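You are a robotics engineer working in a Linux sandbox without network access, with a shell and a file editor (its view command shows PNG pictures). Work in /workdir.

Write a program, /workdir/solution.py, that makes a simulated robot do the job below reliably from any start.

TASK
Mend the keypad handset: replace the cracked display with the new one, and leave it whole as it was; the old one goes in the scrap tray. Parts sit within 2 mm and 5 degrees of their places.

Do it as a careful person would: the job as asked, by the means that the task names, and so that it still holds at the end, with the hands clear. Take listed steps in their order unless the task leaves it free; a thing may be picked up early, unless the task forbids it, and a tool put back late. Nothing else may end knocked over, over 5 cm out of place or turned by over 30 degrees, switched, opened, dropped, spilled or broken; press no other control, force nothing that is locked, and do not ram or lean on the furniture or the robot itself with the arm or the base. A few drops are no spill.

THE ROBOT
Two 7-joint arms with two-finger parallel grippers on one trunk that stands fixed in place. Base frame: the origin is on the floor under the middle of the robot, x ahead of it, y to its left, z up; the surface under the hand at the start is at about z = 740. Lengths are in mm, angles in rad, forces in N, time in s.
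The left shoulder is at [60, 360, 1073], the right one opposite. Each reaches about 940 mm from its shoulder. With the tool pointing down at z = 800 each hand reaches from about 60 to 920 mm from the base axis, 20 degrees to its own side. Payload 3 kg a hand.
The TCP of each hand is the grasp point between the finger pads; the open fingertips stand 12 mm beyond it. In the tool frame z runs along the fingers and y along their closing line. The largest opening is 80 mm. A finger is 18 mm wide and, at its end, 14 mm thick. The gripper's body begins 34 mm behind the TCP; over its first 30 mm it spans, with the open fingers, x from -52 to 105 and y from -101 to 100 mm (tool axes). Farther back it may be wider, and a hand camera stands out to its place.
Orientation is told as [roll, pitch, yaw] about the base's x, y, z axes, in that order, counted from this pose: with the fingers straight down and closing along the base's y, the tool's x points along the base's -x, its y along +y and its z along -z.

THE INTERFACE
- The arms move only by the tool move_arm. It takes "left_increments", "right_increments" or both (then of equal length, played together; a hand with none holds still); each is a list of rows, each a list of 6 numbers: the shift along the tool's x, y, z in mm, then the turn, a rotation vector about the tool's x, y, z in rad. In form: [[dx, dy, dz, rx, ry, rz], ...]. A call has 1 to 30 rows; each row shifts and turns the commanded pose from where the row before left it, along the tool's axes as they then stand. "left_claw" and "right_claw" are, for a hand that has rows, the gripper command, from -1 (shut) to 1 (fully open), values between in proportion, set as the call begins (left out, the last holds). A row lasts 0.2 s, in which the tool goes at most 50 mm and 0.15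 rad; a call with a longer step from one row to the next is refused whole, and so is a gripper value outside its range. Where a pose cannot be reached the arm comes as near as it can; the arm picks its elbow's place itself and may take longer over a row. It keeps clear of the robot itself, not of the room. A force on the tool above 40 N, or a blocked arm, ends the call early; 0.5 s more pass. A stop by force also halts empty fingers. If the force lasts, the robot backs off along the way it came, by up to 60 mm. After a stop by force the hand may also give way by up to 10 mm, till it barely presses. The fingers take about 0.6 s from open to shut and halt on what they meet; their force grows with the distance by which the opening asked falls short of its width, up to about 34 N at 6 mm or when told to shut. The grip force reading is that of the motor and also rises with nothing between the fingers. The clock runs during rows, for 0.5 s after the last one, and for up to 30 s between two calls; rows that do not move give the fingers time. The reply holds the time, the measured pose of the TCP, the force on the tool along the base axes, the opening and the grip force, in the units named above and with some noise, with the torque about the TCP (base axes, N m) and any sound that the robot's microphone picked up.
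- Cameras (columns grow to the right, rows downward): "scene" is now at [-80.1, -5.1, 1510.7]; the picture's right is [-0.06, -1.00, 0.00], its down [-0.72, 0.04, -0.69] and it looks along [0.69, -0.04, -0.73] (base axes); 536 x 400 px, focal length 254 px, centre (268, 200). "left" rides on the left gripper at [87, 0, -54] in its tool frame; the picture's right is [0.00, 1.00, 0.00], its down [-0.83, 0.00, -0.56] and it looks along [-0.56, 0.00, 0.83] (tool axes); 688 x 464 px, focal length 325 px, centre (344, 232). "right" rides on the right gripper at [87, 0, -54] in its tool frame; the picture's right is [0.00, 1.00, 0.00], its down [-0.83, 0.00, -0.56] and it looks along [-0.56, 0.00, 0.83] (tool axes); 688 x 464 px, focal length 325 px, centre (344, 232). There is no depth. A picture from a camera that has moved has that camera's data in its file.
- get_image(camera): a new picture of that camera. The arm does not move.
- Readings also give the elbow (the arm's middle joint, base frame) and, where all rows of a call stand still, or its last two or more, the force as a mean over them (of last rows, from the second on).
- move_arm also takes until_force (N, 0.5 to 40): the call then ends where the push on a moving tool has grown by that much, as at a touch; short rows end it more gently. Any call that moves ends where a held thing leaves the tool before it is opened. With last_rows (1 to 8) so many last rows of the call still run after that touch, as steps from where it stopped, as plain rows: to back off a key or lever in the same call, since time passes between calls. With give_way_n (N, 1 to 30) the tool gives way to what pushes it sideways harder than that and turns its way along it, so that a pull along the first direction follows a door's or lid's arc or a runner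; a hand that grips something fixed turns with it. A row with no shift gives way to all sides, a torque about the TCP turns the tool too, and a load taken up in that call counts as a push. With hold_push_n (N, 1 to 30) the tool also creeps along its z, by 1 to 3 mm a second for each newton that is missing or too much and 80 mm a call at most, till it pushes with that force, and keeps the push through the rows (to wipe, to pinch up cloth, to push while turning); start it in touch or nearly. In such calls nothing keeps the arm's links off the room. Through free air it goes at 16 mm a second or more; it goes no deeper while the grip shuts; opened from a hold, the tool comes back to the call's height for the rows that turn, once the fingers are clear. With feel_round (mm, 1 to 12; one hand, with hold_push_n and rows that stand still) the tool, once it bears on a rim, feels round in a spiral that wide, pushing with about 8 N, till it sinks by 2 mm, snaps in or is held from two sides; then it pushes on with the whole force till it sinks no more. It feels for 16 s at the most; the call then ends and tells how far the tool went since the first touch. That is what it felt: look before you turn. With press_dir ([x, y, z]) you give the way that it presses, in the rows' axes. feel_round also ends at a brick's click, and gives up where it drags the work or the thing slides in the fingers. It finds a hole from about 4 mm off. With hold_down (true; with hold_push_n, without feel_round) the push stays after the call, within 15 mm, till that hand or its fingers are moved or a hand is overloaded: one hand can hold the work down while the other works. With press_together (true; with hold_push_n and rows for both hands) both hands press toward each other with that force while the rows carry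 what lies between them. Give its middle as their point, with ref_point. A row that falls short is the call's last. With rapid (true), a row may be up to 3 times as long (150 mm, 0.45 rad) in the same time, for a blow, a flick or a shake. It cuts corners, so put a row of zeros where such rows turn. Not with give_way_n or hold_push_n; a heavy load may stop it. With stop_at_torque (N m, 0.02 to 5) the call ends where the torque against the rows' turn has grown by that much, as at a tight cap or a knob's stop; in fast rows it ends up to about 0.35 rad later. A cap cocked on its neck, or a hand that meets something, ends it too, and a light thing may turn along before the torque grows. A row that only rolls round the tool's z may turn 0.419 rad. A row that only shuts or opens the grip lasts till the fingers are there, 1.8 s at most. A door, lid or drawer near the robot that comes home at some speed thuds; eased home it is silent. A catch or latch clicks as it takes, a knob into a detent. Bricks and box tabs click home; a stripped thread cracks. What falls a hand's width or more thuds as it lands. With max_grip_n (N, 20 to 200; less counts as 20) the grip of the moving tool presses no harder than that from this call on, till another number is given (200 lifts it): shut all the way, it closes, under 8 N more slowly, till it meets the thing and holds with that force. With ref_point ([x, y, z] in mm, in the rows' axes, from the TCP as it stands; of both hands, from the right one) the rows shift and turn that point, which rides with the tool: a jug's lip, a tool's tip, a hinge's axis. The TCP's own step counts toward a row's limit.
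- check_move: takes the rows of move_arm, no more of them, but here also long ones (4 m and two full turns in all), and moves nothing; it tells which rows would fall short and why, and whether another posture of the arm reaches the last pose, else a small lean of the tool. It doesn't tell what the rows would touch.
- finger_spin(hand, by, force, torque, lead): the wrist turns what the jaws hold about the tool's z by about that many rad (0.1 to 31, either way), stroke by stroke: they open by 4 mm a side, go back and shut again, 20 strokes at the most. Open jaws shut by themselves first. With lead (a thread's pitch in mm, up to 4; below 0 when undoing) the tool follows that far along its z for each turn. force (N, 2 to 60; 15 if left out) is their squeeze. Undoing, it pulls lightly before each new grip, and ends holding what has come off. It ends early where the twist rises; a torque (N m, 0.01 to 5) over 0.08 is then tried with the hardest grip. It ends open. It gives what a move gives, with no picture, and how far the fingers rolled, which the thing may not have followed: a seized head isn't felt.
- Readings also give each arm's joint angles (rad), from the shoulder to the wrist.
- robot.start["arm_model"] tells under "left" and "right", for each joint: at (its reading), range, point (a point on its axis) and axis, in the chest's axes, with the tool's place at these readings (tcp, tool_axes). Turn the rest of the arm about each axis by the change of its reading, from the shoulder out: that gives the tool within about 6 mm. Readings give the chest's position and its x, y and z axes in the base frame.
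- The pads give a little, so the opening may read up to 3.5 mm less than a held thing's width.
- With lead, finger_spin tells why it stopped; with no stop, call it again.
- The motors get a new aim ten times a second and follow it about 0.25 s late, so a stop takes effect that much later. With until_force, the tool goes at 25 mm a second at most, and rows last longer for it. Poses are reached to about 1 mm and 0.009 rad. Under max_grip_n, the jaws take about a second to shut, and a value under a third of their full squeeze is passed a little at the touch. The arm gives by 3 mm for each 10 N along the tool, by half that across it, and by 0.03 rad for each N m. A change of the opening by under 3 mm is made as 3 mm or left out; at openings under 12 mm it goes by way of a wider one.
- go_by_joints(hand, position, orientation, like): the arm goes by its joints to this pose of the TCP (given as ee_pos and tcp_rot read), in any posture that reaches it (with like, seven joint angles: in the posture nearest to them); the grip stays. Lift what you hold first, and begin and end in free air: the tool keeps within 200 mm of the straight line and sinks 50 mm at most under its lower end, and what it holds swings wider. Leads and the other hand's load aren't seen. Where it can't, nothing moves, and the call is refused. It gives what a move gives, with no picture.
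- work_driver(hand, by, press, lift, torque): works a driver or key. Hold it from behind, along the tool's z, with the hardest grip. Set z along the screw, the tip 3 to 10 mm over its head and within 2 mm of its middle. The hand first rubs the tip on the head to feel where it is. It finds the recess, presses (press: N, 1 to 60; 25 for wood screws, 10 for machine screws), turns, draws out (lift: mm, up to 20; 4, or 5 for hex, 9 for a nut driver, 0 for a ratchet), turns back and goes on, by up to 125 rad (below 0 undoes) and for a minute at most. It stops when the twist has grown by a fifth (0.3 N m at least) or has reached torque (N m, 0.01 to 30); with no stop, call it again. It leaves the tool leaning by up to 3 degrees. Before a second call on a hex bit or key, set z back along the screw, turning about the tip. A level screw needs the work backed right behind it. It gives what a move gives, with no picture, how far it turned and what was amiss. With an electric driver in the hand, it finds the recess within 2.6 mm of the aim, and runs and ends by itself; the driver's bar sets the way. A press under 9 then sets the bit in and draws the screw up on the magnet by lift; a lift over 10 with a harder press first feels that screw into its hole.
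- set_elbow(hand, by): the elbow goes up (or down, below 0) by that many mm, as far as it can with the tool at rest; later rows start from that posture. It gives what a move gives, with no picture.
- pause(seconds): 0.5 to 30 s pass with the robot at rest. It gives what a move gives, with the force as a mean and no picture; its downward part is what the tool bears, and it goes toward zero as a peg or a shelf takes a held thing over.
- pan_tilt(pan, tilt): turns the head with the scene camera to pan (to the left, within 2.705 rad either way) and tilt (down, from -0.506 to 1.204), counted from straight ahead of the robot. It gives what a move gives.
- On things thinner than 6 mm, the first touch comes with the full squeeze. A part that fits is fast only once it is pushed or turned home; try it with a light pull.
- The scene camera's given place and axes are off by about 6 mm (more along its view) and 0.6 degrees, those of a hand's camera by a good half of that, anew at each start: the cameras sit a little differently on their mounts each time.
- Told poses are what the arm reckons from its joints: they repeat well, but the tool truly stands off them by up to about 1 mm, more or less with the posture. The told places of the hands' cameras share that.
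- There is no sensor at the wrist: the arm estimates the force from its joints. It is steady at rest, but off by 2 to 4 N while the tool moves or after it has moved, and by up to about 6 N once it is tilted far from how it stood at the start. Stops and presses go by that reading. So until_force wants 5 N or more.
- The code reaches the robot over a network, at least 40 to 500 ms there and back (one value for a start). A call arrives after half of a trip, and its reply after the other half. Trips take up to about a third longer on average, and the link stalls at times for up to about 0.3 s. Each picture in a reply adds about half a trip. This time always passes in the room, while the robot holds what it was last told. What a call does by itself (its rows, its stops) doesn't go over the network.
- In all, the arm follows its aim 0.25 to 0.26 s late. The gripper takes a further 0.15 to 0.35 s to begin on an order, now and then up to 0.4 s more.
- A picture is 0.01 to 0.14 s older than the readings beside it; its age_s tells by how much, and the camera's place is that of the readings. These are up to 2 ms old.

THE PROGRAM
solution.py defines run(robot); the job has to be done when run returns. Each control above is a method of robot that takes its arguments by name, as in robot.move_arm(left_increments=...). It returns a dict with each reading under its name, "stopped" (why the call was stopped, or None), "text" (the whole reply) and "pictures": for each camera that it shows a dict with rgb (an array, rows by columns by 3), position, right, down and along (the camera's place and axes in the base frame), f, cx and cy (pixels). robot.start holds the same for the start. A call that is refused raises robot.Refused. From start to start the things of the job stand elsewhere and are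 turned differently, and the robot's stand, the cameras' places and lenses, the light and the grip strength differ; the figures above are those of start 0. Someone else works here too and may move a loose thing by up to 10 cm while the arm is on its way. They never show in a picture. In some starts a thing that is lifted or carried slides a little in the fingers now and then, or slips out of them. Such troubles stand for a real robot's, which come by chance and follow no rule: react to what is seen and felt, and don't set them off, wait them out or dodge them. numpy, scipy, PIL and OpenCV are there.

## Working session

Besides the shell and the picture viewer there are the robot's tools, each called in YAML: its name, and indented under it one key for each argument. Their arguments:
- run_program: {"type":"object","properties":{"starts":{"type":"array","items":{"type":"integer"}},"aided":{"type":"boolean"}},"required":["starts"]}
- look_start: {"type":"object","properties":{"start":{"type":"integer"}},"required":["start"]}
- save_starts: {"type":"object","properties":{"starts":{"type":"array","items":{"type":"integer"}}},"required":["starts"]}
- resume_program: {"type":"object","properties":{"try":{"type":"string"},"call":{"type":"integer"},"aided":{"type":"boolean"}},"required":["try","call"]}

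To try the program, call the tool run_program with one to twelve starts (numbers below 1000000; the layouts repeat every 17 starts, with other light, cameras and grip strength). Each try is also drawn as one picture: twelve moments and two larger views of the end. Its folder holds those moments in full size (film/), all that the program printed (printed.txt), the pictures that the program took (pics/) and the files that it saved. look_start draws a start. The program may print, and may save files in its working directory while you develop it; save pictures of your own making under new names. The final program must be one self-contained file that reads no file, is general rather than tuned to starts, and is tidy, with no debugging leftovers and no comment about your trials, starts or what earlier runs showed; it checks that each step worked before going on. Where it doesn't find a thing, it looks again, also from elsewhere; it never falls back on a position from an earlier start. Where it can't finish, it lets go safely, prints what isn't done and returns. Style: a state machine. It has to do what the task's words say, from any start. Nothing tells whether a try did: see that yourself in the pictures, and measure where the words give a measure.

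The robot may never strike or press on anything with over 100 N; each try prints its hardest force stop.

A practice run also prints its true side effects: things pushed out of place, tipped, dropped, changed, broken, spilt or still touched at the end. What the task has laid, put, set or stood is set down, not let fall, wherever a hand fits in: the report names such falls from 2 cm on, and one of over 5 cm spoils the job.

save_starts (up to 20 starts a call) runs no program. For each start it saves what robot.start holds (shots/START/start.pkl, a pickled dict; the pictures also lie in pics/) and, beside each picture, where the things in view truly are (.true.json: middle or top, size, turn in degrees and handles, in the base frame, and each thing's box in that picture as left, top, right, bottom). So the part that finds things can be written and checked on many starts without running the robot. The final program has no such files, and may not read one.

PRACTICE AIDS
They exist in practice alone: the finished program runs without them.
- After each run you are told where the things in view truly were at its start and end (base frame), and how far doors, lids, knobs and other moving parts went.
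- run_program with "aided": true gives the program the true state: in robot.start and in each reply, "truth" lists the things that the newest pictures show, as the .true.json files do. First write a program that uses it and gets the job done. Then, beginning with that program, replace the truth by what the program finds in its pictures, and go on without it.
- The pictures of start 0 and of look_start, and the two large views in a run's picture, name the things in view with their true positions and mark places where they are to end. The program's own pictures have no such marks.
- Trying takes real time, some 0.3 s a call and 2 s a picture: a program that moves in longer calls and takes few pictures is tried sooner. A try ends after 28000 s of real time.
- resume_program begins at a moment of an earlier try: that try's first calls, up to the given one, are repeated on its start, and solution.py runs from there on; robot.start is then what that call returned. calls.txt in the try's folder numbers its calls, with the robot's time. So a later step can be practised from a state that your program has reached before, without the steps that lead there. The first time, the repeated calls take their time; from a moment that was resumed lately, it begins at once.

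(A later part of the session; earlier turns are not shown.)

```bash
cd /workdir; cat src/p5_bench.py src/p6_job.py
```

```text
# ----------------------------------------------------------------- the bench

TABLE_Z = 740.0
TRAY_FLOOR = 4.0
PEDESTAL_TOP = 14.0
HEADROOM = 11.5
AT_REST = (2.5, 2.5, 1.5, 0.02, 0.02, 0.04)         # spreads of a pose: shifts, then turns
TUMBLED = (4.0, 4.0, 7.0, 0.2, 0.2, 0.08)
IN_HAND = (3.0, 1.0, 2.0, 0.04, 0.08, 0.03)
IN_PLAY = (0.01, 0.8, 0.01, 0.0002, 0.0002, 0.02)
FLAT = (6.0, 6.0, 2.0, 0.01, 0.01, 0.06)

# Solid blocks, as the middle of the underside and the size.
FIXTURE_BLOCKS = [((0, 0, 0), (158, 103, 8.4)), ((0, 0, 0), (128, 62, 22)), ((0, 0, 0), (112, 48, 29)),
                  ((0, 0, 0), (126, 30, 26)), ((-75, 0, 0), (24, 17, 24)),
                  ((-42, 0, 0), (14, 61, 26)), ((42, 0, 0), (14, 61, 26))]
TRAY_BLOCKS = [((0, 0, 0), (100, 130, TRAY_FLOOR)), ((48, 0, 0), (5, 130, 26)), ((-48, 0, 0), (5, 130, 26)),
               ((0, 63, 0), (100, 5, 26)), ((0, -63, 0), (100, 5, 26))]
BOARD_BLOCKS = [((0, 0, 0), (100, 90, 4.5)), ((0, 0, 0), (34, 26, PEDESTAL_TOP - 1))]


@dataclass(eq=False)
class Thing:
    name: str
    model: Model                # of the side that is up
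    blocks: list = None
    pose: np.ndarray = None
    back: Model = None

    def __post_init__(self):
        self.sides = [model for model in (self.model, self.back) if model]

    @property
    def face_down(self):
        return self.model is self.back

    def solids(self):
        blocks = self.blocks or [((0, 0, 0), self.model.size)]
        return [(self.pose @ frame(point), np.array(size, float)) for point, size in blocks]


@dataclass(eq=False)
class Part(Thing):
    seat: tuple = None          # its place in the fixture's axes
    tips: float = 1.0           # the fingertips stay this far above its underside
    lead_in: float = 3.0        # it meets its guides within this height of the seat
    play: float = 1.3           # how far its corners can lie to one side in its seat
    press_at: float = None      # where a part that snaps in is pressed, along the handset
    cracked: bool = None


def overlap(points, solids):
    """How deep the deepest of the points lies in any of the solids."""
    deepest = -math.inf
    for pose, size in solids:
        local = (points - pose[:3, 3]) @ pose[:3, :3] - UP * size[2] / 2
        deepest = max(deepest, (size / 2 - np.abs(local)).min(1).max())
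    return deepest


def gaps(places, thing):
    """The distance over the table from each place to the thing's outline."""
    local = (np.asarray(places)[..., :2] - thing.pose[:2, 3]) @ level((0, 0, 0), yaw_of(thing.pose))[:2, :2]
    return np.linalg.norm(np.maximum(np.abs(local) - thing.model.size[:2] / 2, 0), axis=-1)


def between(start, end):
    return np.linspace(np.asarray(start)[:2], np.asarray(end)[:2], 25)


class Bench:
    """What lies where on the table, as last seen."""

    def __init__(self):
        self.fixture = Thing('fixture', FIXTURE, FIXTURE_BLOCKS)
        self.tray = Thing('scrap tray', TRAY, TRAY_BLOCKS)
        self.board = Thing('parts board', BOARD, BOARD_BLOCKS)
        self.cover = Part('front cover', COVER, back=COVER_BACK, seat=(0, 0, 29),
                          tips=1.6, lead_in=10.5, play=2.2, press_at=6.5)
        self.keypad = Part('keypad', KEYPAD, back=KEYPAD_BACK, seat=(-26, 0, 34), tips=1.7, lead_in=2.5, play=1.5)
        self.frame = Part('display frame', FRAME, back=FRAME_BACK, seat=(0, 0, 29),
                          tips=1.3, lead_in=5.5, play=2.0, press_at=0.0)
        self.old = Part('cracked display', DISPLAY, back=DISPLAY_BACK, seat=(24, 0, 29), cracked=True)
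        self.new = Part('new display', DISPLAY, back=DISPLAY_BACK, seat=(24, 0, 29), cracked=False)
        self.parts = [self.cover, self.keypad, self.frame, self.old, self.new]
        self.stack = [self.new, self.frame, self.keypad, self.cover]
        self.frame_offset = np.eye(4)       # where the frame lies within its play

    def others(self, part):
        return [thing for thing in [self.fixture, self.tray, self.board] + self.parts
                if thing is not part and thing.pose is not None]

    def table(self):
        return frame((600, 0, self.fixture.pose[2, 3] - 50)), np.array([2000.0, 2000.0, 50.0])

    def solids(self, part):
        """All that is in the way of a hand that goes for this part, the table too."""
        return [self.table()] + [solid for thing in self.others(part) for solid in thing.solids()]

    def admits(self, model, pose):
        """Whether a part can lie at this pose: not within table or fixture, nor as far back as the leaflet."""
        if self.fixture.pose is None:
            return True
        underside = carry(pose, lattice((-0.5, 0, 0.5), (-0.5, 0, 0.5), [0]) * model.size)
        return (overlap(underside, [self.table()] + self.fixture.solids()) < 8
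                and pose[0, 3] < self.fixture.pose[0, 3] + 125)

    def without_others(self, view, part):
        """The view with the handset and all other parts left out."""
        view = view.behind(carry(self.fixture.pose, lattice((-64, 64), (-31, 31), (9, 29))))
        for other in self.parts:
            if other is not part:
                view = view.behind(carry(other.pose, other.model.corners * 1.1))
        return view

    def seat(self, part):
        """A part's place in the handset; keypad and cover take theirs from the frame."""
        offset = self.frame_offset if part in (self.keypad, self.cover) else np.eye(4)
        return self.fixture.pose @ offset @ frame(part.seat)

    def seat_error(self, part):
        """How far the part's corners lie to the side of their places, and its middle and highest corner above."""
        corners = part.model.corners[::2]
        off = carry(np.linalg.inv(self.seat(part)) @ part.pose, corners) - corners
        return np.abs(off[:, :2]).max(), off[:, 2].mean(), off[:, 2].max()

    def at_seat(self, part):
        return part.pose is not None and not part.face_down and norm((part.pose - self.seat(part))[:3, 3]) < 6

    def is_home(self, part):
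        """Whether the part was seen all the way down in its seat."""
        aside, above, highest = self.seat_error(part)
        return aside < part.play and above < 0.7 and highest < 1.4

    def on_fixture(self, part):
        return gaps(carry(part.pose, part.model.corners), self.fixture).min() < 5

    def in_tray(self, part):
        corners = carry(np.linalg.inv(self.tray.pose) @ part.pose, part.model.corners)
        return bool(np.all(np.abs(corners[:, :2]) < (49, 64)) and corners[:, 2].mean() < 22)

    def tray_place(self):
        heading = (yaw_of(self.tray.pose) + math.pi / 2) % math.pi - math.pi / 2
        return level(self.tray.pose[:3, 3] + UP * TRAY_FLOOR, heading if abs(heading) < 1 else 0.0)

    def carry_height(self, part, start, end):
        """The height at which a part's underside clears all that lies on its way, even if it slides a little."""
        reach = norm(part.model.size[:2]) / 2 + 25
        tops = [carry(pose, lattice((-0.5, 0.5), (-0.5, 0.5), [1]) * size)[:, 2].max()
                for thing in self.others(part) if gaps(between(start, end), thing).min() < reach
                for pose, size in thing.solids()]
        return max([self.fixture.pose[2, 3] + 21] + tops) + HEADROOM

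    def free_place(self, part, hands, onward=None):
        """A clear place on the table that all these hands reach, on a clear way from the part and onward."""
        home = self.fixture.pose[:3, 3]
        loose = [thing for thing in self.others(part) if norm((thing.pose[:3, 3] - home)[:2]) > 60]
        lanes = [between(home, thing.pose[:3, 3]) for thing in loose]
        half = part.model.size[:2] / 2
        room = lattice(np.linspace(-1, 1, 7), np.linspace(-1, 1, 7)) * (half + [0, 22])
        best, least = None, math.inf
        for place in home + lattice(np.arange(-270, 21, 15), np.arange(-300, 301, 15), [0]):
            if max(hand.stretch(level(place + UP * 13)) for hand in hands) > STRETCH_EASY:
                continue
            ways = [between(place, end[:3, 3]) for end in (part.pose, onward) if end is not None]
            cost = sum(norm(way[-1] - way[0]) for way in ways)
            if cost > least:
                continue
            clearance = min(gaps(place[:2] + room, thing).min() - (25 if thing in (self.fixture, self.tray) else 5)
                            for thing in self.others(part))
            if clearance < 5:
                continue
            cost += 4 * max(0, 30 - clearance)
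            cost += sum(3 * max(0, half[1] + 15 - gaps(way[:-4], thing).min()) for way in ways for thing in loose)
            cost += sum(3 * max(0, 45 - np.linalg.norm(lane[:, None] - place[:2] - room, axis=2).min())
                        for lane in lanes)
            if cost < least:
                best, least = level(place), cost
        return best


# --------------------------------------------------------------------- grips

@dataclass
class Grip:
    hand: Hand
    pose: np.ndarray
    width: float
    opening: float
    cost: float


def strain(hand, pose):
    """The cost of an arm's posture; infinite where the pose is out of reach."""
    stretch = hand.stretch(pose)
    return math.inf if stretch > STRETCH_MOST else max(0.0, stretch - STRETCH_EASY) / 5 + abs(yaw_of(pose))


def grip_choices(part):
    """Hand poses round the part, each with its cost, the width held and the opening."""
    length = part.model.size[0]
    shifts = (0, -10, 10, -22, 22, -34, 34) if length > 60 else (0, -6, 6, -12, 12)
    for quarter in (0, 2) if length > 60 else (0, 2, 1, 3):
        side = part.pose @ level((0, 0, 0), quarter * math.pi / 2)
        width = length if quarter % 2 else part.model.width
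        roll, pitch, yaw = Rotation.from_matrix(side[:3, :3]).as_euler('xyz')
        leans = {pitch: 0.0, 0.0: 0.2 + 6 * abs(pitch), -0.09: 2.0, -0.16: 3.5, -0.23: 5.0, 0.16: 4.0}
        for shift, lean, share, higher, spare in itertools.product(
                shifts, leans, (1, 0.6, 0.2), (0, 0.8, 1.6), (12, 7, 4)):
            cost = (leans[lean] + abs(shift) / 6 + (1 - share) * (1 + 20 * abs(roll)) + 2.5 * higher
                    + (12 - spare) / 3 + (0, 7, 4, 7)[quarter] + 8 * max(0, abs(lean) - 0.25))
            yield cost, (side, shift, (share * roll, lean, yaw), part.tips + higher), width, width + spare


def plan_grip(bench, part, hands, goal, busy, clearance=0.3):
    """The cheapest clear grip; one that also serves to put the part at its goal is preferred."""
    solids = bench.solids(part)
    far_side = bench.fixture.pose[0, 3] + 105
    best = None
    for cost, (side, shift, angles, tips), width, opening in sorted(grip_choices(part), key=lambda c: c[0]):
        if best and cost >= best.cost:
            break
        axes = Rotation.from_euler('xyz', angles).as_matrix()
        pose = frame(carry(side, (shift, 0, tips)) + axes @ UP * TIP, axes)
        points = carry(pose, hand_points(opening))
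        if overlap(points, solids) > -clearance:
            continue
        cost += max(0.0, points[:, 0].max() - far_side) / 25
        there = None if goal is None else goal @ np.linalg.inv(part.pose) @ pose
        for hand in hands:
            total = cost + strain(hand, pose) + (0.0 if hand is busy else 0.7)
            if there is not None:
                total += min(15.0, strain(hand, there) if suits(bench, part, there, goal, width) else math.inf)
            if total < (best.cost if best else math.inf):
                best = Grip(hand, pose, width, opening, total)
    return best


def suits(bench, part, pose, goal, width):
    """Whether a hand at this pose can lay the part at the goal without touching anything itself."""
    held = np.linalg.inv(goal) @ pose
    square = abs(yaw_of(held)) < 0.2 and abs(held[0, 3]) < 0.22 * part.model.size[0] or part is bench.old
    return square and tilt_of(pose) < 0.3 and overlap(carry(pose, hand_points(width + 6)), bench.solids(part)) < 0.5


def plan_drag(bench, part, hands):
    """The hand, its pose on top of the part, and the shift that draws the part farthest into the open."""
    tips = carry(part.pose, (part.press_at or 0, 0, part.model.size[2]))
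    base = carry(part.pose, lattice(np.linspace(-0.5, 0.5, 9), np.linspace(-0.5, 0.5, 5), [0]) * part.model.size)
    solids = bench.solids(part)
    best, most = None, -math.inf
    for angle in np.arange(24) * math.tau / 24:
        shift = 45 * np.array([math.cos(angle), math.sin(angle), 0])
        room = sum(min(30, *(gaps(base + share * shift, thing).min() for thing in bench.others(part)))
                   - 3 * max(0, overlap(base + share * shift + UP, solids[1:])) for share in (0.1, 0.3, 0.6, 1))
        for hand, heading in itertools.product(hands, (0, -0.6, 0.6, -1.3, 1.3)):
            pose = level(tips + UP * TIP, heading)
            worth = (room - 5 * math.cos(angle) - strain(hand, pose) - strain(hand, nudged(pose, shift))
                     - 20 * max(0, overlap(carry(raised(pose, 1), hand_points(0)), solids)))
            if worth > most:
                best, most = (hand, pose, shift), worth
    return best


# ----------------------------------------------------------- the state machine

TABLE, SCRAP, SEAT = 'onto the table', 'into the scrap tray', 'into the handset'
TRAVEL_Z = TABLE_Z + 80
HOVER = 32.0
CARRY_STEP = 14.0
PRESS_MOST = 36.0
TRIES_PER_STEP = 14
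SURE = 0.72                 # a fit that matches this well needs no second opinion
LOOKS = [((0, 0), 140, 0), ((0, 0), 130, 0.6), ((0, 0), 130, -0.6), ((-30, 0), 220, 0),     # shift, height, heading
         ((0, 150), 170, 0), ((0, -150), 170, 0), ((-130, 0), 170, 0), ((-100, 250), 220, 0), ((-100, -250), 220, 0)]


class Job:
    """Each state is a method that does one thing, checks it, and returns the next state."""

    def __init__(self, robot):
        self.robot = robot
        self.hands = [Hand(robot, 'left'), Hand(robot, 'right')]
        self.hand = self.hands[0]
        self.bench = bench = Bench()
        self.steps = [(bench.cover, TABLE), (bench.keypad, TABLE), (bench.frame, TABLE), (bench.old, SCRAP)]
        self.steps += [(part, SEAT) for part in bench.stack]
        self.tries = 0
        self.misfits = 0
        self.misses = 0
        self.drags = 0
        self.landings = 0
        self.reopenings = 0
        self.grip = None        # the grip in use
        self.held = None        # the held part's pose in the hand's axes
        self.pressed = self.snapped = False
        self.in_doubt = False   # whether the parts in the handset may have been disturbed
        self.trouble = None

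    def run(self):
        state = self.survey
        while state:
            try:
                state = state()
            except self.robot.Refused as refusal:
                state = None if state == self.give_up else self.fail(f'a move was refused ({refusal})')

    @property
    def part(self):
        return self.steps[0][0]

    @property
    def destination(self):
        return self.steps[0][1]
< truncated lines 315-550 >
... 0:
            tray = self.bench.tray
            if not self.spot(tray, self.look_at(tray.pose[:3, 3], 200)) and not self.hunt(tray, tray.pose[:3, 3]):
                return self.fail('the scrap tray is nowhere to be seen')
        if self.bench.at_seat(part) and self.tries == 0:
            return self.choose_grip
        if self.hunt(part, part.pose[:3, 3]):
            return self.judge
        return self.fail(f'the {part.name} is nowhere to be seen')

    def choose_grip(self):
        """Go above the part, look again, and plan the grip anew until plan and hand agree."""
        part, bench = self.part, self.bench
        self.tries += 1
        if self.tries > TRIES_PER_STEP:
            return self.fail(f'the {part.name} would not go {self.destination}')
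        for looks in range(4):
            self.grip = self.best_grip()
            if self.grip is None:
                return self.drag
            above = raised(self.grip.pose, HOVER)
            there = (self.grip.hand is self.hand and norm(turn_between(self.hand.aim, above)) < 0.12
                     and norm((self.hand.aim - above)[:3, 3]) < 10)
            if looks and there:
                break
            self.use(self.grip.hand)
            self.hand.travel(above, TRAVEL_Z, self.grip.opening)
            if looks < 3:
                view = self.hand.look()
                if bench.on_fixture(part):
                    self.refit_fixture(view)
                if not self.spot(part, view):
                    return self.find
                self.notice_changes(view)
        return self.grasp

    def best_grip(self):
        """The grip to use; None where the part had better be drawn into the open first."""
        part, bench = self.part, self.bench
        grip = plan_grip(bench, part, self.hands, self.goal(), self.hand)
        on_table = carry(part.pose, part.model.corners)[:, 2].min() < TABLE_Z + 12
        if on_table and self.drags < 3 and not bench.in_tray(part):
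            return grip if grip and tilt_of(part.pose) < 0.25 and self.misses < 2 else None
        return grip or plan_grip(bench, part, self.hands, self.goal(), self.hand, -1.5)

    def drag(self):
        """Draw the part into the open with the shut fingertips on its top."""
        self.drags += 1
        self.misses = 0
        plan = plan_drag(self.bench, self.part, self.hands)
        if plan is None:
            return self.fail(f'the {self.part.name} is out of reach')
        hand, pose, shift = plan
        self.use(hand)
        hand.travel(raised(pose, HOVER), TRAVEL_Z, 0)
        hand.set_opening(0)
        hand.move(raised(pose, 16), 8, rest=2)
        if hand.touch(UP * -26):
            hand.move(nudged(hand.aim, shift), 2.5, hold_push_n=6)
        hand.move(raised(hand.aim, HOVER), 6)
        return self.find

    def grasp(self):
        """Go down round the part, shut the fingers in stages so that it stays flat, and draw it off its seat."""
        hand, grip, part = self.hand, self.grip, self.part
        self.misses += 1
        hand.set_opening(grip.opening)
        hand.move(raised(grip.pose, HOVER - 12), 10)
        if not (hand.move(raised(grip.pose, 2), 4, until_force=2 * TOUCH_FORCE) and self.close_in()):
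            hand.move(raised(hand.aim, HOVER), 10)
            return self.find
        hand.set_opening(grip.width - 3)
        hand.set_opening(0)
        self.held = np.linalg.inv(hand.pose) @ part.pose
        if not grip.width - 3.5 < hand.gap < grip.width + 2:
            self.let_go()
            return self.find
        hand.move(raised(hand.aim, 9), 1.5)
        self.pressed = self.snapped = False
        self.misses = 0
        return self.route

    def route(self):
        """Take the part to its goal if this grip serves for that, else by way of the table."""
        if self.see_held() is None:
            return self.lost
        if self.destination == SCRAP and self.grip_serves():
            return self.scrap
        if self.destination == SEAT and self.part.face_down:
            return self.turn_over
        if self.destination == SEAT and self.grip_serves() and not self.in_doubt:
            return self.carry_in
        return self.lay_down

    def turn_over(self):
        """Hold a part that lay face down on edge between the hands, and take it from its face with the other hand."""
        giver, part = self.hand, self.part
        taker, = (hand for hand in self.hands if hand is not giver)
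        length, width, thickness = part.model.size
        quarters = round(yaw_of(self.held) / QUARTER)
        place = giver.inward @ level((0, 0, 0), quarters * QUARTER)
        pose, posture = taker.inward @ frame(UP * (TIP - thickness - 1)), PASSING
        if length > 60:
            pose = pose @ frame((math.copysign(26, self.held[0, 3]) - self.held[0, 3], 0, 0))
        else:
            pose, posture = pose @ level((0, 0, 0), -math.copysign(QUARTER, taker.shoulder[1])), PASSING_CROSSWISE
            width = width if quarters % 2 else length
        if not (giver.move(raised(giver.aim, MEETING[2] - giver.aim[2, 3]), CARRY_STEP)
                and giver.swing(self.hand_for(place), PASSING) and giver.gap > self.grip.width - 7):
            giver.swing(level(giver.aim[:3, 3]))
            return self.lost
        if taker.take(pose, posture, width):
            part.model = part.sides[0]
            self.held = np.linalg.inv(taker.pose) @ place @ frame(UP * thickness, turn((math.pi, 0, 0)))
            self.hand, self.grip = taker, Grip(taker, pose, width, width + 14, 0.0)
        free = giver if self.hand is taker else taker
        free.set_opening(max(free.gap, width) + 14)
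        free.move(free.aim @ frame(UP * 60), 10)
        free.swing(free.home)
        self.hand.swing(level(MEETING))
        return self.lay_down if self.hand.gap > self.grip.width - 7 else self.lost

    def lay_down(self):
        """Set the part on a free place of the table, turned the way it is wanted."""
        goal, hand = self.goal(), self.hand
        taker = hand if goal is None else min(self.hands, key=lambda h: h.stretch(goal))
        for _ in range(3):
            place = self.bench.free_place(self.part, (hand, taker), goal)
            if place is None:
                return self.fail(f'there is no free place for the {self.part.name}')
            pose = self.laying_pose(place)
            if not self.bring(pose) or (view := self.see_held()) is None:
                return self.lost
            self.notice_changes(view)
            if overlap(carry(raised(pose, 3), np.vstack([hand_points(self.grip.width + 16), carry(
                    self.held, self.part.model.corners)])), self.bench.solids(self.part)[1:]) < -3:
                break
        if not self.lower(self.laying_pose(place)):
            return self.lost
        self.let_go()
        return self.check

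    def laying_pose(self, place):
        """The hand's pose that lays the part at this place, as flat and as straight as the wrist allows."""
        roll, pitch, yaw = Rotation.from_matrix(self.hand_for(place)[:3, :3]).as_euler('xyz')
        if abs(yaw) > 1.3:
            yaw = math.copysign(1.3, yaw if abs(yaw) < 2.6 else -yaw_of(self.hand.aim) or 1)
        axes = Rotation.from_euler('xyz', (np.clip(roll, -0.15, 0.15), np.clip(pitch, -0.25, 0.35), yaw)).as_matrix()
        return self.over(frame(place[:3, 3] - axes @ self.held[:3, 3], axes), place[2, 3])

    def scrap(self):
        """Set the old display down in the middle of the tray."""
        tray = self.bench.tray
        for _ in range(3):
            place = self.bench.tray_place()
            pose = self.laying_pose(place)
            if strain(self.hand, pose) == math.inf:
                return self.lay_down
            if not self.bring(pose) or (view := self.see_held()) is None:
                return self.lost
            self.notice_changes(view)
            if view.colour_share(TRAY, tray.pose) < 0.85 and not self.spot(tray, view):
                return self.lay_down
            if norm((tray.pose - place)[:2, 3]) < 8:
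                break
        if not self.lower(self.laying_pose(self.bench.tray_place())):
            return self.lost
        self.let_go()
        return self.check

    def carry_in(self):
        """Carry the part to above its seat."""
        self.landings = 0
        return self.line_up if self.bring(self.hand_for(self.goal())) else self.lost

    def line_up(self):
        """Look at part and handset together, and correct the hand until the part hangs right over its guides."""
        part = self.part
        for _ in range(4):
            if (view := self.see_held()) is None:
                return self.lost
            self.refit_fixture(view)
            if not self.grip_serves():
                return self.lay_down
            aside, above, _ = self.bench.seat_error(part)
            if aside < 0.6 and above < part.lead_in + 1.5:
                break
            if not self.hand.settle(raised(self.hand_for(self.goal()), part.lead_in), 4):
                return self.lost
        return self.lower_in

    def lower_in(self):
        """Lower the part until it bears, and rub it in; let go if it lies in its guides, else line it up anew."""
        hand, part = self.hand, self.part
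        self.landings += 1
        for rubbed in (False, True):
            if rubbed:
                hand.rub()
            hand.touch(UP * -(part.lead_in + 6))
            if (view := self.see_held()) is None:
                return self.lost
            self.refit_fixture(view)
            aside, above, _ = self.bench.seat_error(part)
            loosely_in = part.press_at is not None or rubbed and aside < 0.5
            if aside < part.play and above < (2.2 if loosely_in else 0.7 + self.overhang()):
                self.let_go()
                return self.check
            if aside > 2:
                break
        if self.landings == 3 and above < 2.5:
            self.let_go()
            return self.check
        hand.move(raised(hand.aim, part.lead_in), 2, rest=1)
        if self.landings < 3:
            return self.line_up
        self.in_doubt = self.holds_others()
        return self.lay_down

    def press(self):
        """Push a part home with the shut fingertips, keeping the push upright, until it snaps."""
        hand, part = self.hand, self.part
        top = self.bench.seat(part) @ frame((part.press_at, 0, part.model.size[2] + TIP))
        hand.travel(raised(top, 14), TRAVEL_Z, 0)
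        hand.set_opening(0)
        hand.move(raised(top, 6), 4, rest=3)
        idle = hand.force
        hand.heard_snap = False
        hand.touch(UP * -9)
        start = hand.aim
        for _ in range(16):
            push = hand.force - idle
            if hand.heard_snap or push[2] > PRESS_MOST - 4:
                break
            hand.move(nudged(hand.aim, (*np.clip(0.12 * push[:2], -1, 1), -1.5)), 1, rest=2, loaded=True)
        self.pressed, self.snapped = True, hand.heard_snap
        hand.move(start, 3, loaded=True)
        hand.move(raised(top, HOVER - 4), 8, rest=2, **hand.claw(64))
        return self.check

    def lost(self):
        """The part has left the fingers, or the move was stopped: get clear and look for it."""
        hand = self.hand
        if hand.gap > self.grip.width - 7:
            self.tries += 1
            hand.move(raised(hand.aim, 8), 4)
            return self.route if self.tries <= TRIES_PER_STEP else self.fail(f'the {self.part.name} is blocked')
        print(f'The {self.part.name} slipped out of the fingers.')
        self.part.pose = hand.pose @ self.held
        self.part.pose[2, 3] = TABLE_Z
        self.held = None
        self.in_doubt |= self.holds_others() and gaps(self.part.pose[:3, 3], self.bench.fixture) < 80
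        hand.move(raised(hand.aim, 25), 12)
        return self.find

    def check(self):
        """Look at the part that was just let go or pressed."""
        part, bench = self.part, self.bench
        view = self.hand.look()
        if bench.on_fixture(part):
            self.refit_fixture(view)
        if not self.spot(part, view):
            return self.find
        if bench.at_seat(part) and (part is bench.keypad or part is bench.frame and bench.is_home(part)):
            self.measure_frame(view)
        return self.judge

    def judge(self):
        """Decide from where the part was seen whether the step is done."""
        part, bench = self.part, self.bench
        if self.destination == TABLE:
            clear = min(gaps(carry(part.pose, part.model.corners), thing).min() for thing in bench.others(part)) > 15
            return self.next_step if clear and part.pose[2, 3] < TABLE_Z + 3 else self.choose_grip
        if self.destination == SCRAP:
            return self.next_step if bench.in_tray(part) else self.choose_grip
        if not bench.at_seat(part):
            return self.inspect if self.in_doubt and not bench.on_fixture(part) else self.choose_grip
        aside, above, _ = bench.seat_error(part)
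        if bench.is_home(part) and (part.press_at is None or self.snapped or self.pressed and above < 0.45):
            return self.next_step
        if part.press_at is not None and aside < part.play and above < 3.2 and not self.pressed:
            return self.press
        self.misfits += 1
        self.in_doubt |= self.holds_others() and self.misfits % 2 == 0
        return self.choose_grip

    def inspect(self):
        """See whether the part put in before this one still lies as it should; if not, go back to its step."""
        bench = self.bench
        below = bench.stack[bench.stack.index(self.part) - 1]
        self.in_doubt = False
        view = self.look_at(bench.fixture.pose[:3, 3], 95)
        self.refit_fixture(view)
        if self.spot(below, view) and bench.at_seat(below):
            if below is not bench.new:
                self.measure_frame(view)
            if bench.is_home(below):
                return self.choose_grip
        self.reopenings += 1
        if self.reopenings > 5:
            return self.fail(f'the {below.name} does not stay in its seat')
        self.steps.insert(0, (below, SEAT))
        return self.begin_step

    def finish(self):
        self.withdraw()
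        print('The new display is in, the handset is shut, and the cracked display lies in the scrap tray.')

    def give_up(self):
        """Set down whatever is held, get clear, and tell what is left undone."""
        print(f'Stopped because {self.trouble}. Not done: '
              + '; '.join(f'{part.name} {destination}' for part, destination in self.steps) + '.')
        if self.held is not None:
            self.hand.touch(UP * (TABLE_Z + TIP - 3 - self.hand.aim[2, 3]))
            self.let_go()
        self.withdraw()

    def withdraw(self):
        for hand in sorted(self.hands, key=lambda h: h is not self.hand):
            hand.travel(hand.home, TRAVEL_Z + 60, FULL_OPENING)


def run(robot):
    Job(robot).run()
```

```bash
cd /workdir; sed -n 50,292p src/p6_job.py
```

```text
        return self.steps[0][1]

    # ---- looking

    def use(self, hand):
        """Make this the working hand, with the other one out of its way."""
        for other in self.hands:
            if other is not hand and norm((other.aim - other.home)[:3, 3]) > 10:
                other.travel(other.home, TRAVEL_Z + 60, FULL_OPENING)
        self.hand = hand

    def look_at(self, point, height, heading=0.0):
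        """A view of a point from the nearer side and from within the shoulders' width, by a hand that reaches."""
        pose = level(np.array([*point[:2], TABLE_Z + height]), heading) @ frame((-0.55 * (height - 70), 0, 0))
        fixture = self.bench.fixture.pose
        pose[0, 3] = min(pose[0, 3], 560 if fixture is None else fixture[0, 3] + 10)
        pose[1, 3] = np.clip(pose[1, 3], -SHOULDER[1], SHOULDER[1])
        hand = self.hand
        if hand.stretch(pose) > STRETCH_EASY:
            hand = min(self.hands, key=lambda h: h.stretch(pose))
        way = (pose[:3, 3] - hand.shoulder) * [1, 1, 0]
        pose = nudged(pose, -way / norm(way) * np.clip(hand.stretch(pose) - STRETCH_EASY, 0, 100))
        self.use(hand)
        hand.travel(pose, TRAVEL_Z, FULL_OPENING)
        return hand.look()

    def is_it(self, thing, view, fit):
        """Whether a fit is this thing and not its twin, a picture of it, or a chance likeness."""
        if not fit.good or tilt_of(fit.pose) > 1.0 or not -6 < fit.pose[2, 3] - TABLE_Z < 50:
            return False
        if not isinstance(thing, Part):
            return view.colour_share(thing.model, fit.pose) > 0.4
        if not self.bench.admits(fit.model, fit.pose):
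            return False
        if fit.model.blank:
            return fit.match > SURE and view.mottling(fit.model, fit.pose) < 0.028
        return thing.cracked is None or view.shows_cracks(fit.pose) == thing.cracked

    def spot(self, thing, view, centre=None, radius=130.0, least=0.0):
        """Look for a thing in one view: where it was, then round about and either way up.  Note how it lies."""
        loose = isinstance(thing, Part)
        fits = []
        if thing.pose is not None:
            fits.append(view.track(thing.model, thing.pose, AT_REST if loose else FLAT))
        if not (fits and fits[0].match > SURE and self.is_it(thing, view, fits[0])):
            centre = thing.pose[:3, 3] if centre is None else centre
            if loose:
                fits += [view.track(thing.model, fit.pose, TUMBLED) for fit in fits]
            for model, height in itertools.product(thing.sides, (3, 26) if loose else (0,)):
                among = self.bench.without_others(view, thing) if model.blank else view
                fits += among.search(model, (*centre[:2], TABLE_Z + height), radius, TUMBLED if loose else FLAT)
        fits = [fit for fit in fits if fit.match > least and self.is_it(thing, view, fit)]
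        if fits:
            best = best_of(fits)
            thing.model = best.model
            thing.pose = view.refine(best.model, best.pose, best.pose, TUMBLED, (2, 1.5)).pose if loose else best.pose
        return bool(fits)

    def hunt(self, thing, centre):
        """Look for a thing from ever farther round the centre; take a doubtful fit only after the nearest looks."""
        for least, looks in ((SURE, LOOKS[:4]), (0.0, LOOKS)):
            for shift, height, heading in looks:
                point = np.asarray(centre)[:2] + shift
                if self.spot(thing, self.look_at(point, height, heading), point, 1.2 * height, least):
                    return True
        return False

    def refit_fixture(self, view):
        """Take the fixture's pose from this view, so that parts are measured against it in one picture."""
        bench = self.bench
        bare = not any(bench.at_seat(part) and part is not self.part for part in (bench.frame, bench.cover))
        fit = view.track(BARE_FIXTURE if bare and self.part.model is DISPLAY else FIXTURE, bench.fixture.pose,
                         (1.5, 1.5, 0.8, 0.005, 0.005, 0.008))
        if fit.match > 0.5 and fit.sight > 0.3:
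            bench.fixture.pose = fit.pose

    def measure_frame(self, view):
        """Note where the frame lies within the play of its seat, under the keypad too."""
        bench = self.bench
        if bench.at_seat(bench.keypad):
            view = view.behind(carry(bench.keypad.pose, KEYPAD.corners))
        fit = view.track(FRAME, bench.seat(bench.frame) @ bench.frame_offset, IN_PLAY)
        if fit.match > 0.55:
            offset = np.linalg.inv(bench.seat(bench.frame)) @ fit.pose
            bench.frame_offset = level((0, offset[1, 3], 0), yaw_of(offset))

    def notice_changes(self, view):
        """Find again any loose thing that should be in plain sight and is not where it was."""
        for thing in self.bench.others(self.part):
            if thing is self.bench.fixture or thing in self.bench.parts and self.bench.at_seat(thing):
                continue
            if view.index(view.project(carry(thing.pose, thing.model.corners)))[1].all():
                self.spot(thing, view)

    def see_held(self):
        """Measure the held part's pose in the hand; give the view of what lies behind it, or None if it is gone."""
        if self.hand.gap < self.grip.width - 7:
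            return None
        view = self.hand.look()
        hand, model = self.hand.pose_in(view), self.part.model
        fit = view.track(model, hand @ self.held, IN_HAND)
        if fit.match < 0.7:
            fit = best_of([fit, view.track(model, hand @ self.held, np.multiply(IN_HAND, 2.5))])
        if fit.good:
            self.held = np.linalg.inv(hand) @ fit.pose
        self.part.pose = hand @ self.held
        return view.behind(carry(self.part.pose, model.corners * [1.03, 1.05, 1]))

    # ---- handling

    def goal(self):
        """Where the present step wants its part; None where any free place will do."""
        if self.destination == SEAT and not self.part.face_down:
            return self.bench.seat(self.part)
        return self.bench.tray_place() if self.destination == SCRAP else None

    def holds_others(self):
        """Whether the present part goes in on top of others that were put in before."""
        return self.destination == SEAT and self.part is not self.bench.new

    def hand_for(self, place):
        """The hand's pose that has the held part at this place."""
        return place @ np.linalg.inv(self.held)

    def overhang(self):
        """How far the fingertips stand below the underside of the held part."""
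        return max(0.0, -carry(np.linalg.inv(self.held), hand_points(self.grip.width))[:, 2].min())

    def grip_serves(self):
        """Whether the part can be put at its goal as it is held now."""
        goal = self.goal()
        pose = self.hand_for(goal)
        if self.destination == SEAT and self.part.press_at is None and self.overhang() > 2:
            return False
        return strain(self.hand, pose) < math.inf and suits(self.bench, self.part, pose, goal, self.grip.width)

    def over(self, pose, height):
        """This hand pose, at the height where the lowest of part and fingertips is at the given height."""
        points = np.vstack([carry(self.held, self.part.model.corners), hand_points(self.grip.width)])
        return raised(pose, height - carry(pose, points)[:, 2].min())

    def bring(self, pose):
        """Carry the part, low and slowly, to above this hand pose; tell whether it is still held."""
        hand = self.hand
        height = self.bench.carry_height(self.part, hand.aim[:3, 3], pose[:3, 3])
        start = self.over(hand.aim, height)
        if start[2, 3] > hand.aim[2, 3] + 1 and not (hand.move(start, 6) and self.see_held()):
            return False
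        return hand.move(self.over(pose, height), CARRY_STEP, rest=2)

    def close_in(self):
        """Bring the pads up to the part's sides, a little higher each time that they meet something wider."""
        hand, grip = self.hand, self.grip
        for higher in (0.0, 0.8, 1.6):
            if not hand.settle(raised(grip.pose, higher), 2, (1.0, 0.6, 0.5)):
                break
            hand.set_opening(grip.width + 1)
            if hand.gap < grip.width + 2:
                return True
            hand.set_opening(grip.opening)
        return False

    def let_go(self):
        """Ease the fingers off the part, so that they do not flick it, then open and lift them."""
        self.part.pose = self.hand.pose @ self.held
        self.hand.set_opening(max(self.grip.width, self.hand.gap) + 1)
        self.hand.set_opening(self.hand.gap + 8)
        self.held = None
        self.hand.move(self.hand.aim @ frame(UP * 10), 4)
        self.hand.move(raised(self.hand.aim, HOVER - 10), 12, rest=2)

    def lower(self, pose):
        """Lower the part toward this hand pose until it bears on something; tell whether it is still held."""
        if self.hand.move(raised(pose, 6), 4, until_force=2 * TOUCH_FORCE):
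            self.hand.touch(UP * -12)
        return self.hand.gap > self.grip.width - 7

    def fail(self, trouble):
        self.trouble = trouble
        return self.give_up

    # ---- states

    def survey(self):
        """Calibrate both cameras and find handset, tray and parts board."""
        bench, views = self.bench, []
        for hand in self.hands:
            picture = self.robot.start['pictures'][hand.side]
            for height in (120, 170, 220):
                if hand.calibrate(picture):
                    break
                self.use(hand)
                hand.travel(level((470, 0.6 * hand.home[1, 3], TABLE_Z + height)), TRAVEL_Z, FULL_OPENING)
                picture = hand.picture()
            views.append(hand.view_of(picture))
        for thing, height in ((bench.cover, 29), (bench.tray, 0), (bench.board, 0)):
            further = (self.look_at((x, y), 240) for x in (650, 520) for y in (0, 230, -230))
            for view in itertools.chain(views, further):
                fits = [fit for fit in view.search(thing.model, (680, 0, TABLE_Z + height), 480, FLAT)
                        if self.is_it(thing, view, fit)]
                if fits:
                    thing.pose = fits[0].pose
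                    break
            else:
                return self.fail(f'the {thing.name} is nowhere to be seen')
        return self.measure_fixture

    def measure_fixture(self):
        """Look at the handset from near by and note where its parts and the new display are."""
        bench = self.bench
        self.hand = min(self.hands, key=lambda hand: hand.stretch(bench.cover.pose))
        for height in (130, 105, 160):
            view = self.look_at(bench.cover.pose[:3, 3], height)
            if not self.spot(bench.cover, view):
                continue
            fit = view.track(FIXTURE, bench.cover.pose @ frame(UP * -29), (1, 1, 1, 0.01, 0.01, 0.01))
            if fit.good:
                bench.fixture.pose = fit.pose
                for part in (bench.keypad, bench.frame, bench.old):
                    part.pose = bench.seat(part)
                bench.new.pose = raised(bench.board.pose, PEDESTAL_TOP)
                return self.choose_grip
        return self.fail('the fixture is not to be seen round the handset')

    def next_step(self):
        self.steps.pop(0)
        return self.begin_step if self.steps else self.finish

    def begin_step(self):
        self.tries = self.misfits = self.misses = self.drags = 0
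        self.pressed = self.snapped = self.in_doubt = False
        return self.find

    def find(self):
        """Find the part of the present step: where it was last, else farther afield."""
        part = self.part
        if self.destination == SCRAP and self.tries == 0:
            tray = self.bench.tray
            if not self.spot(tray, self.look_at(tray.pose[:3, 3], 200)) and not self.hunt(tray, tray.pose[:3, 3]):
                return self.fail('the scrap tray is nowhere to be seen')
        if self.bench.at_seat(part) and self.tries == 0:
            return self.choose_grip
        if self.hunt(part, part.pose[:3, 3]):
```

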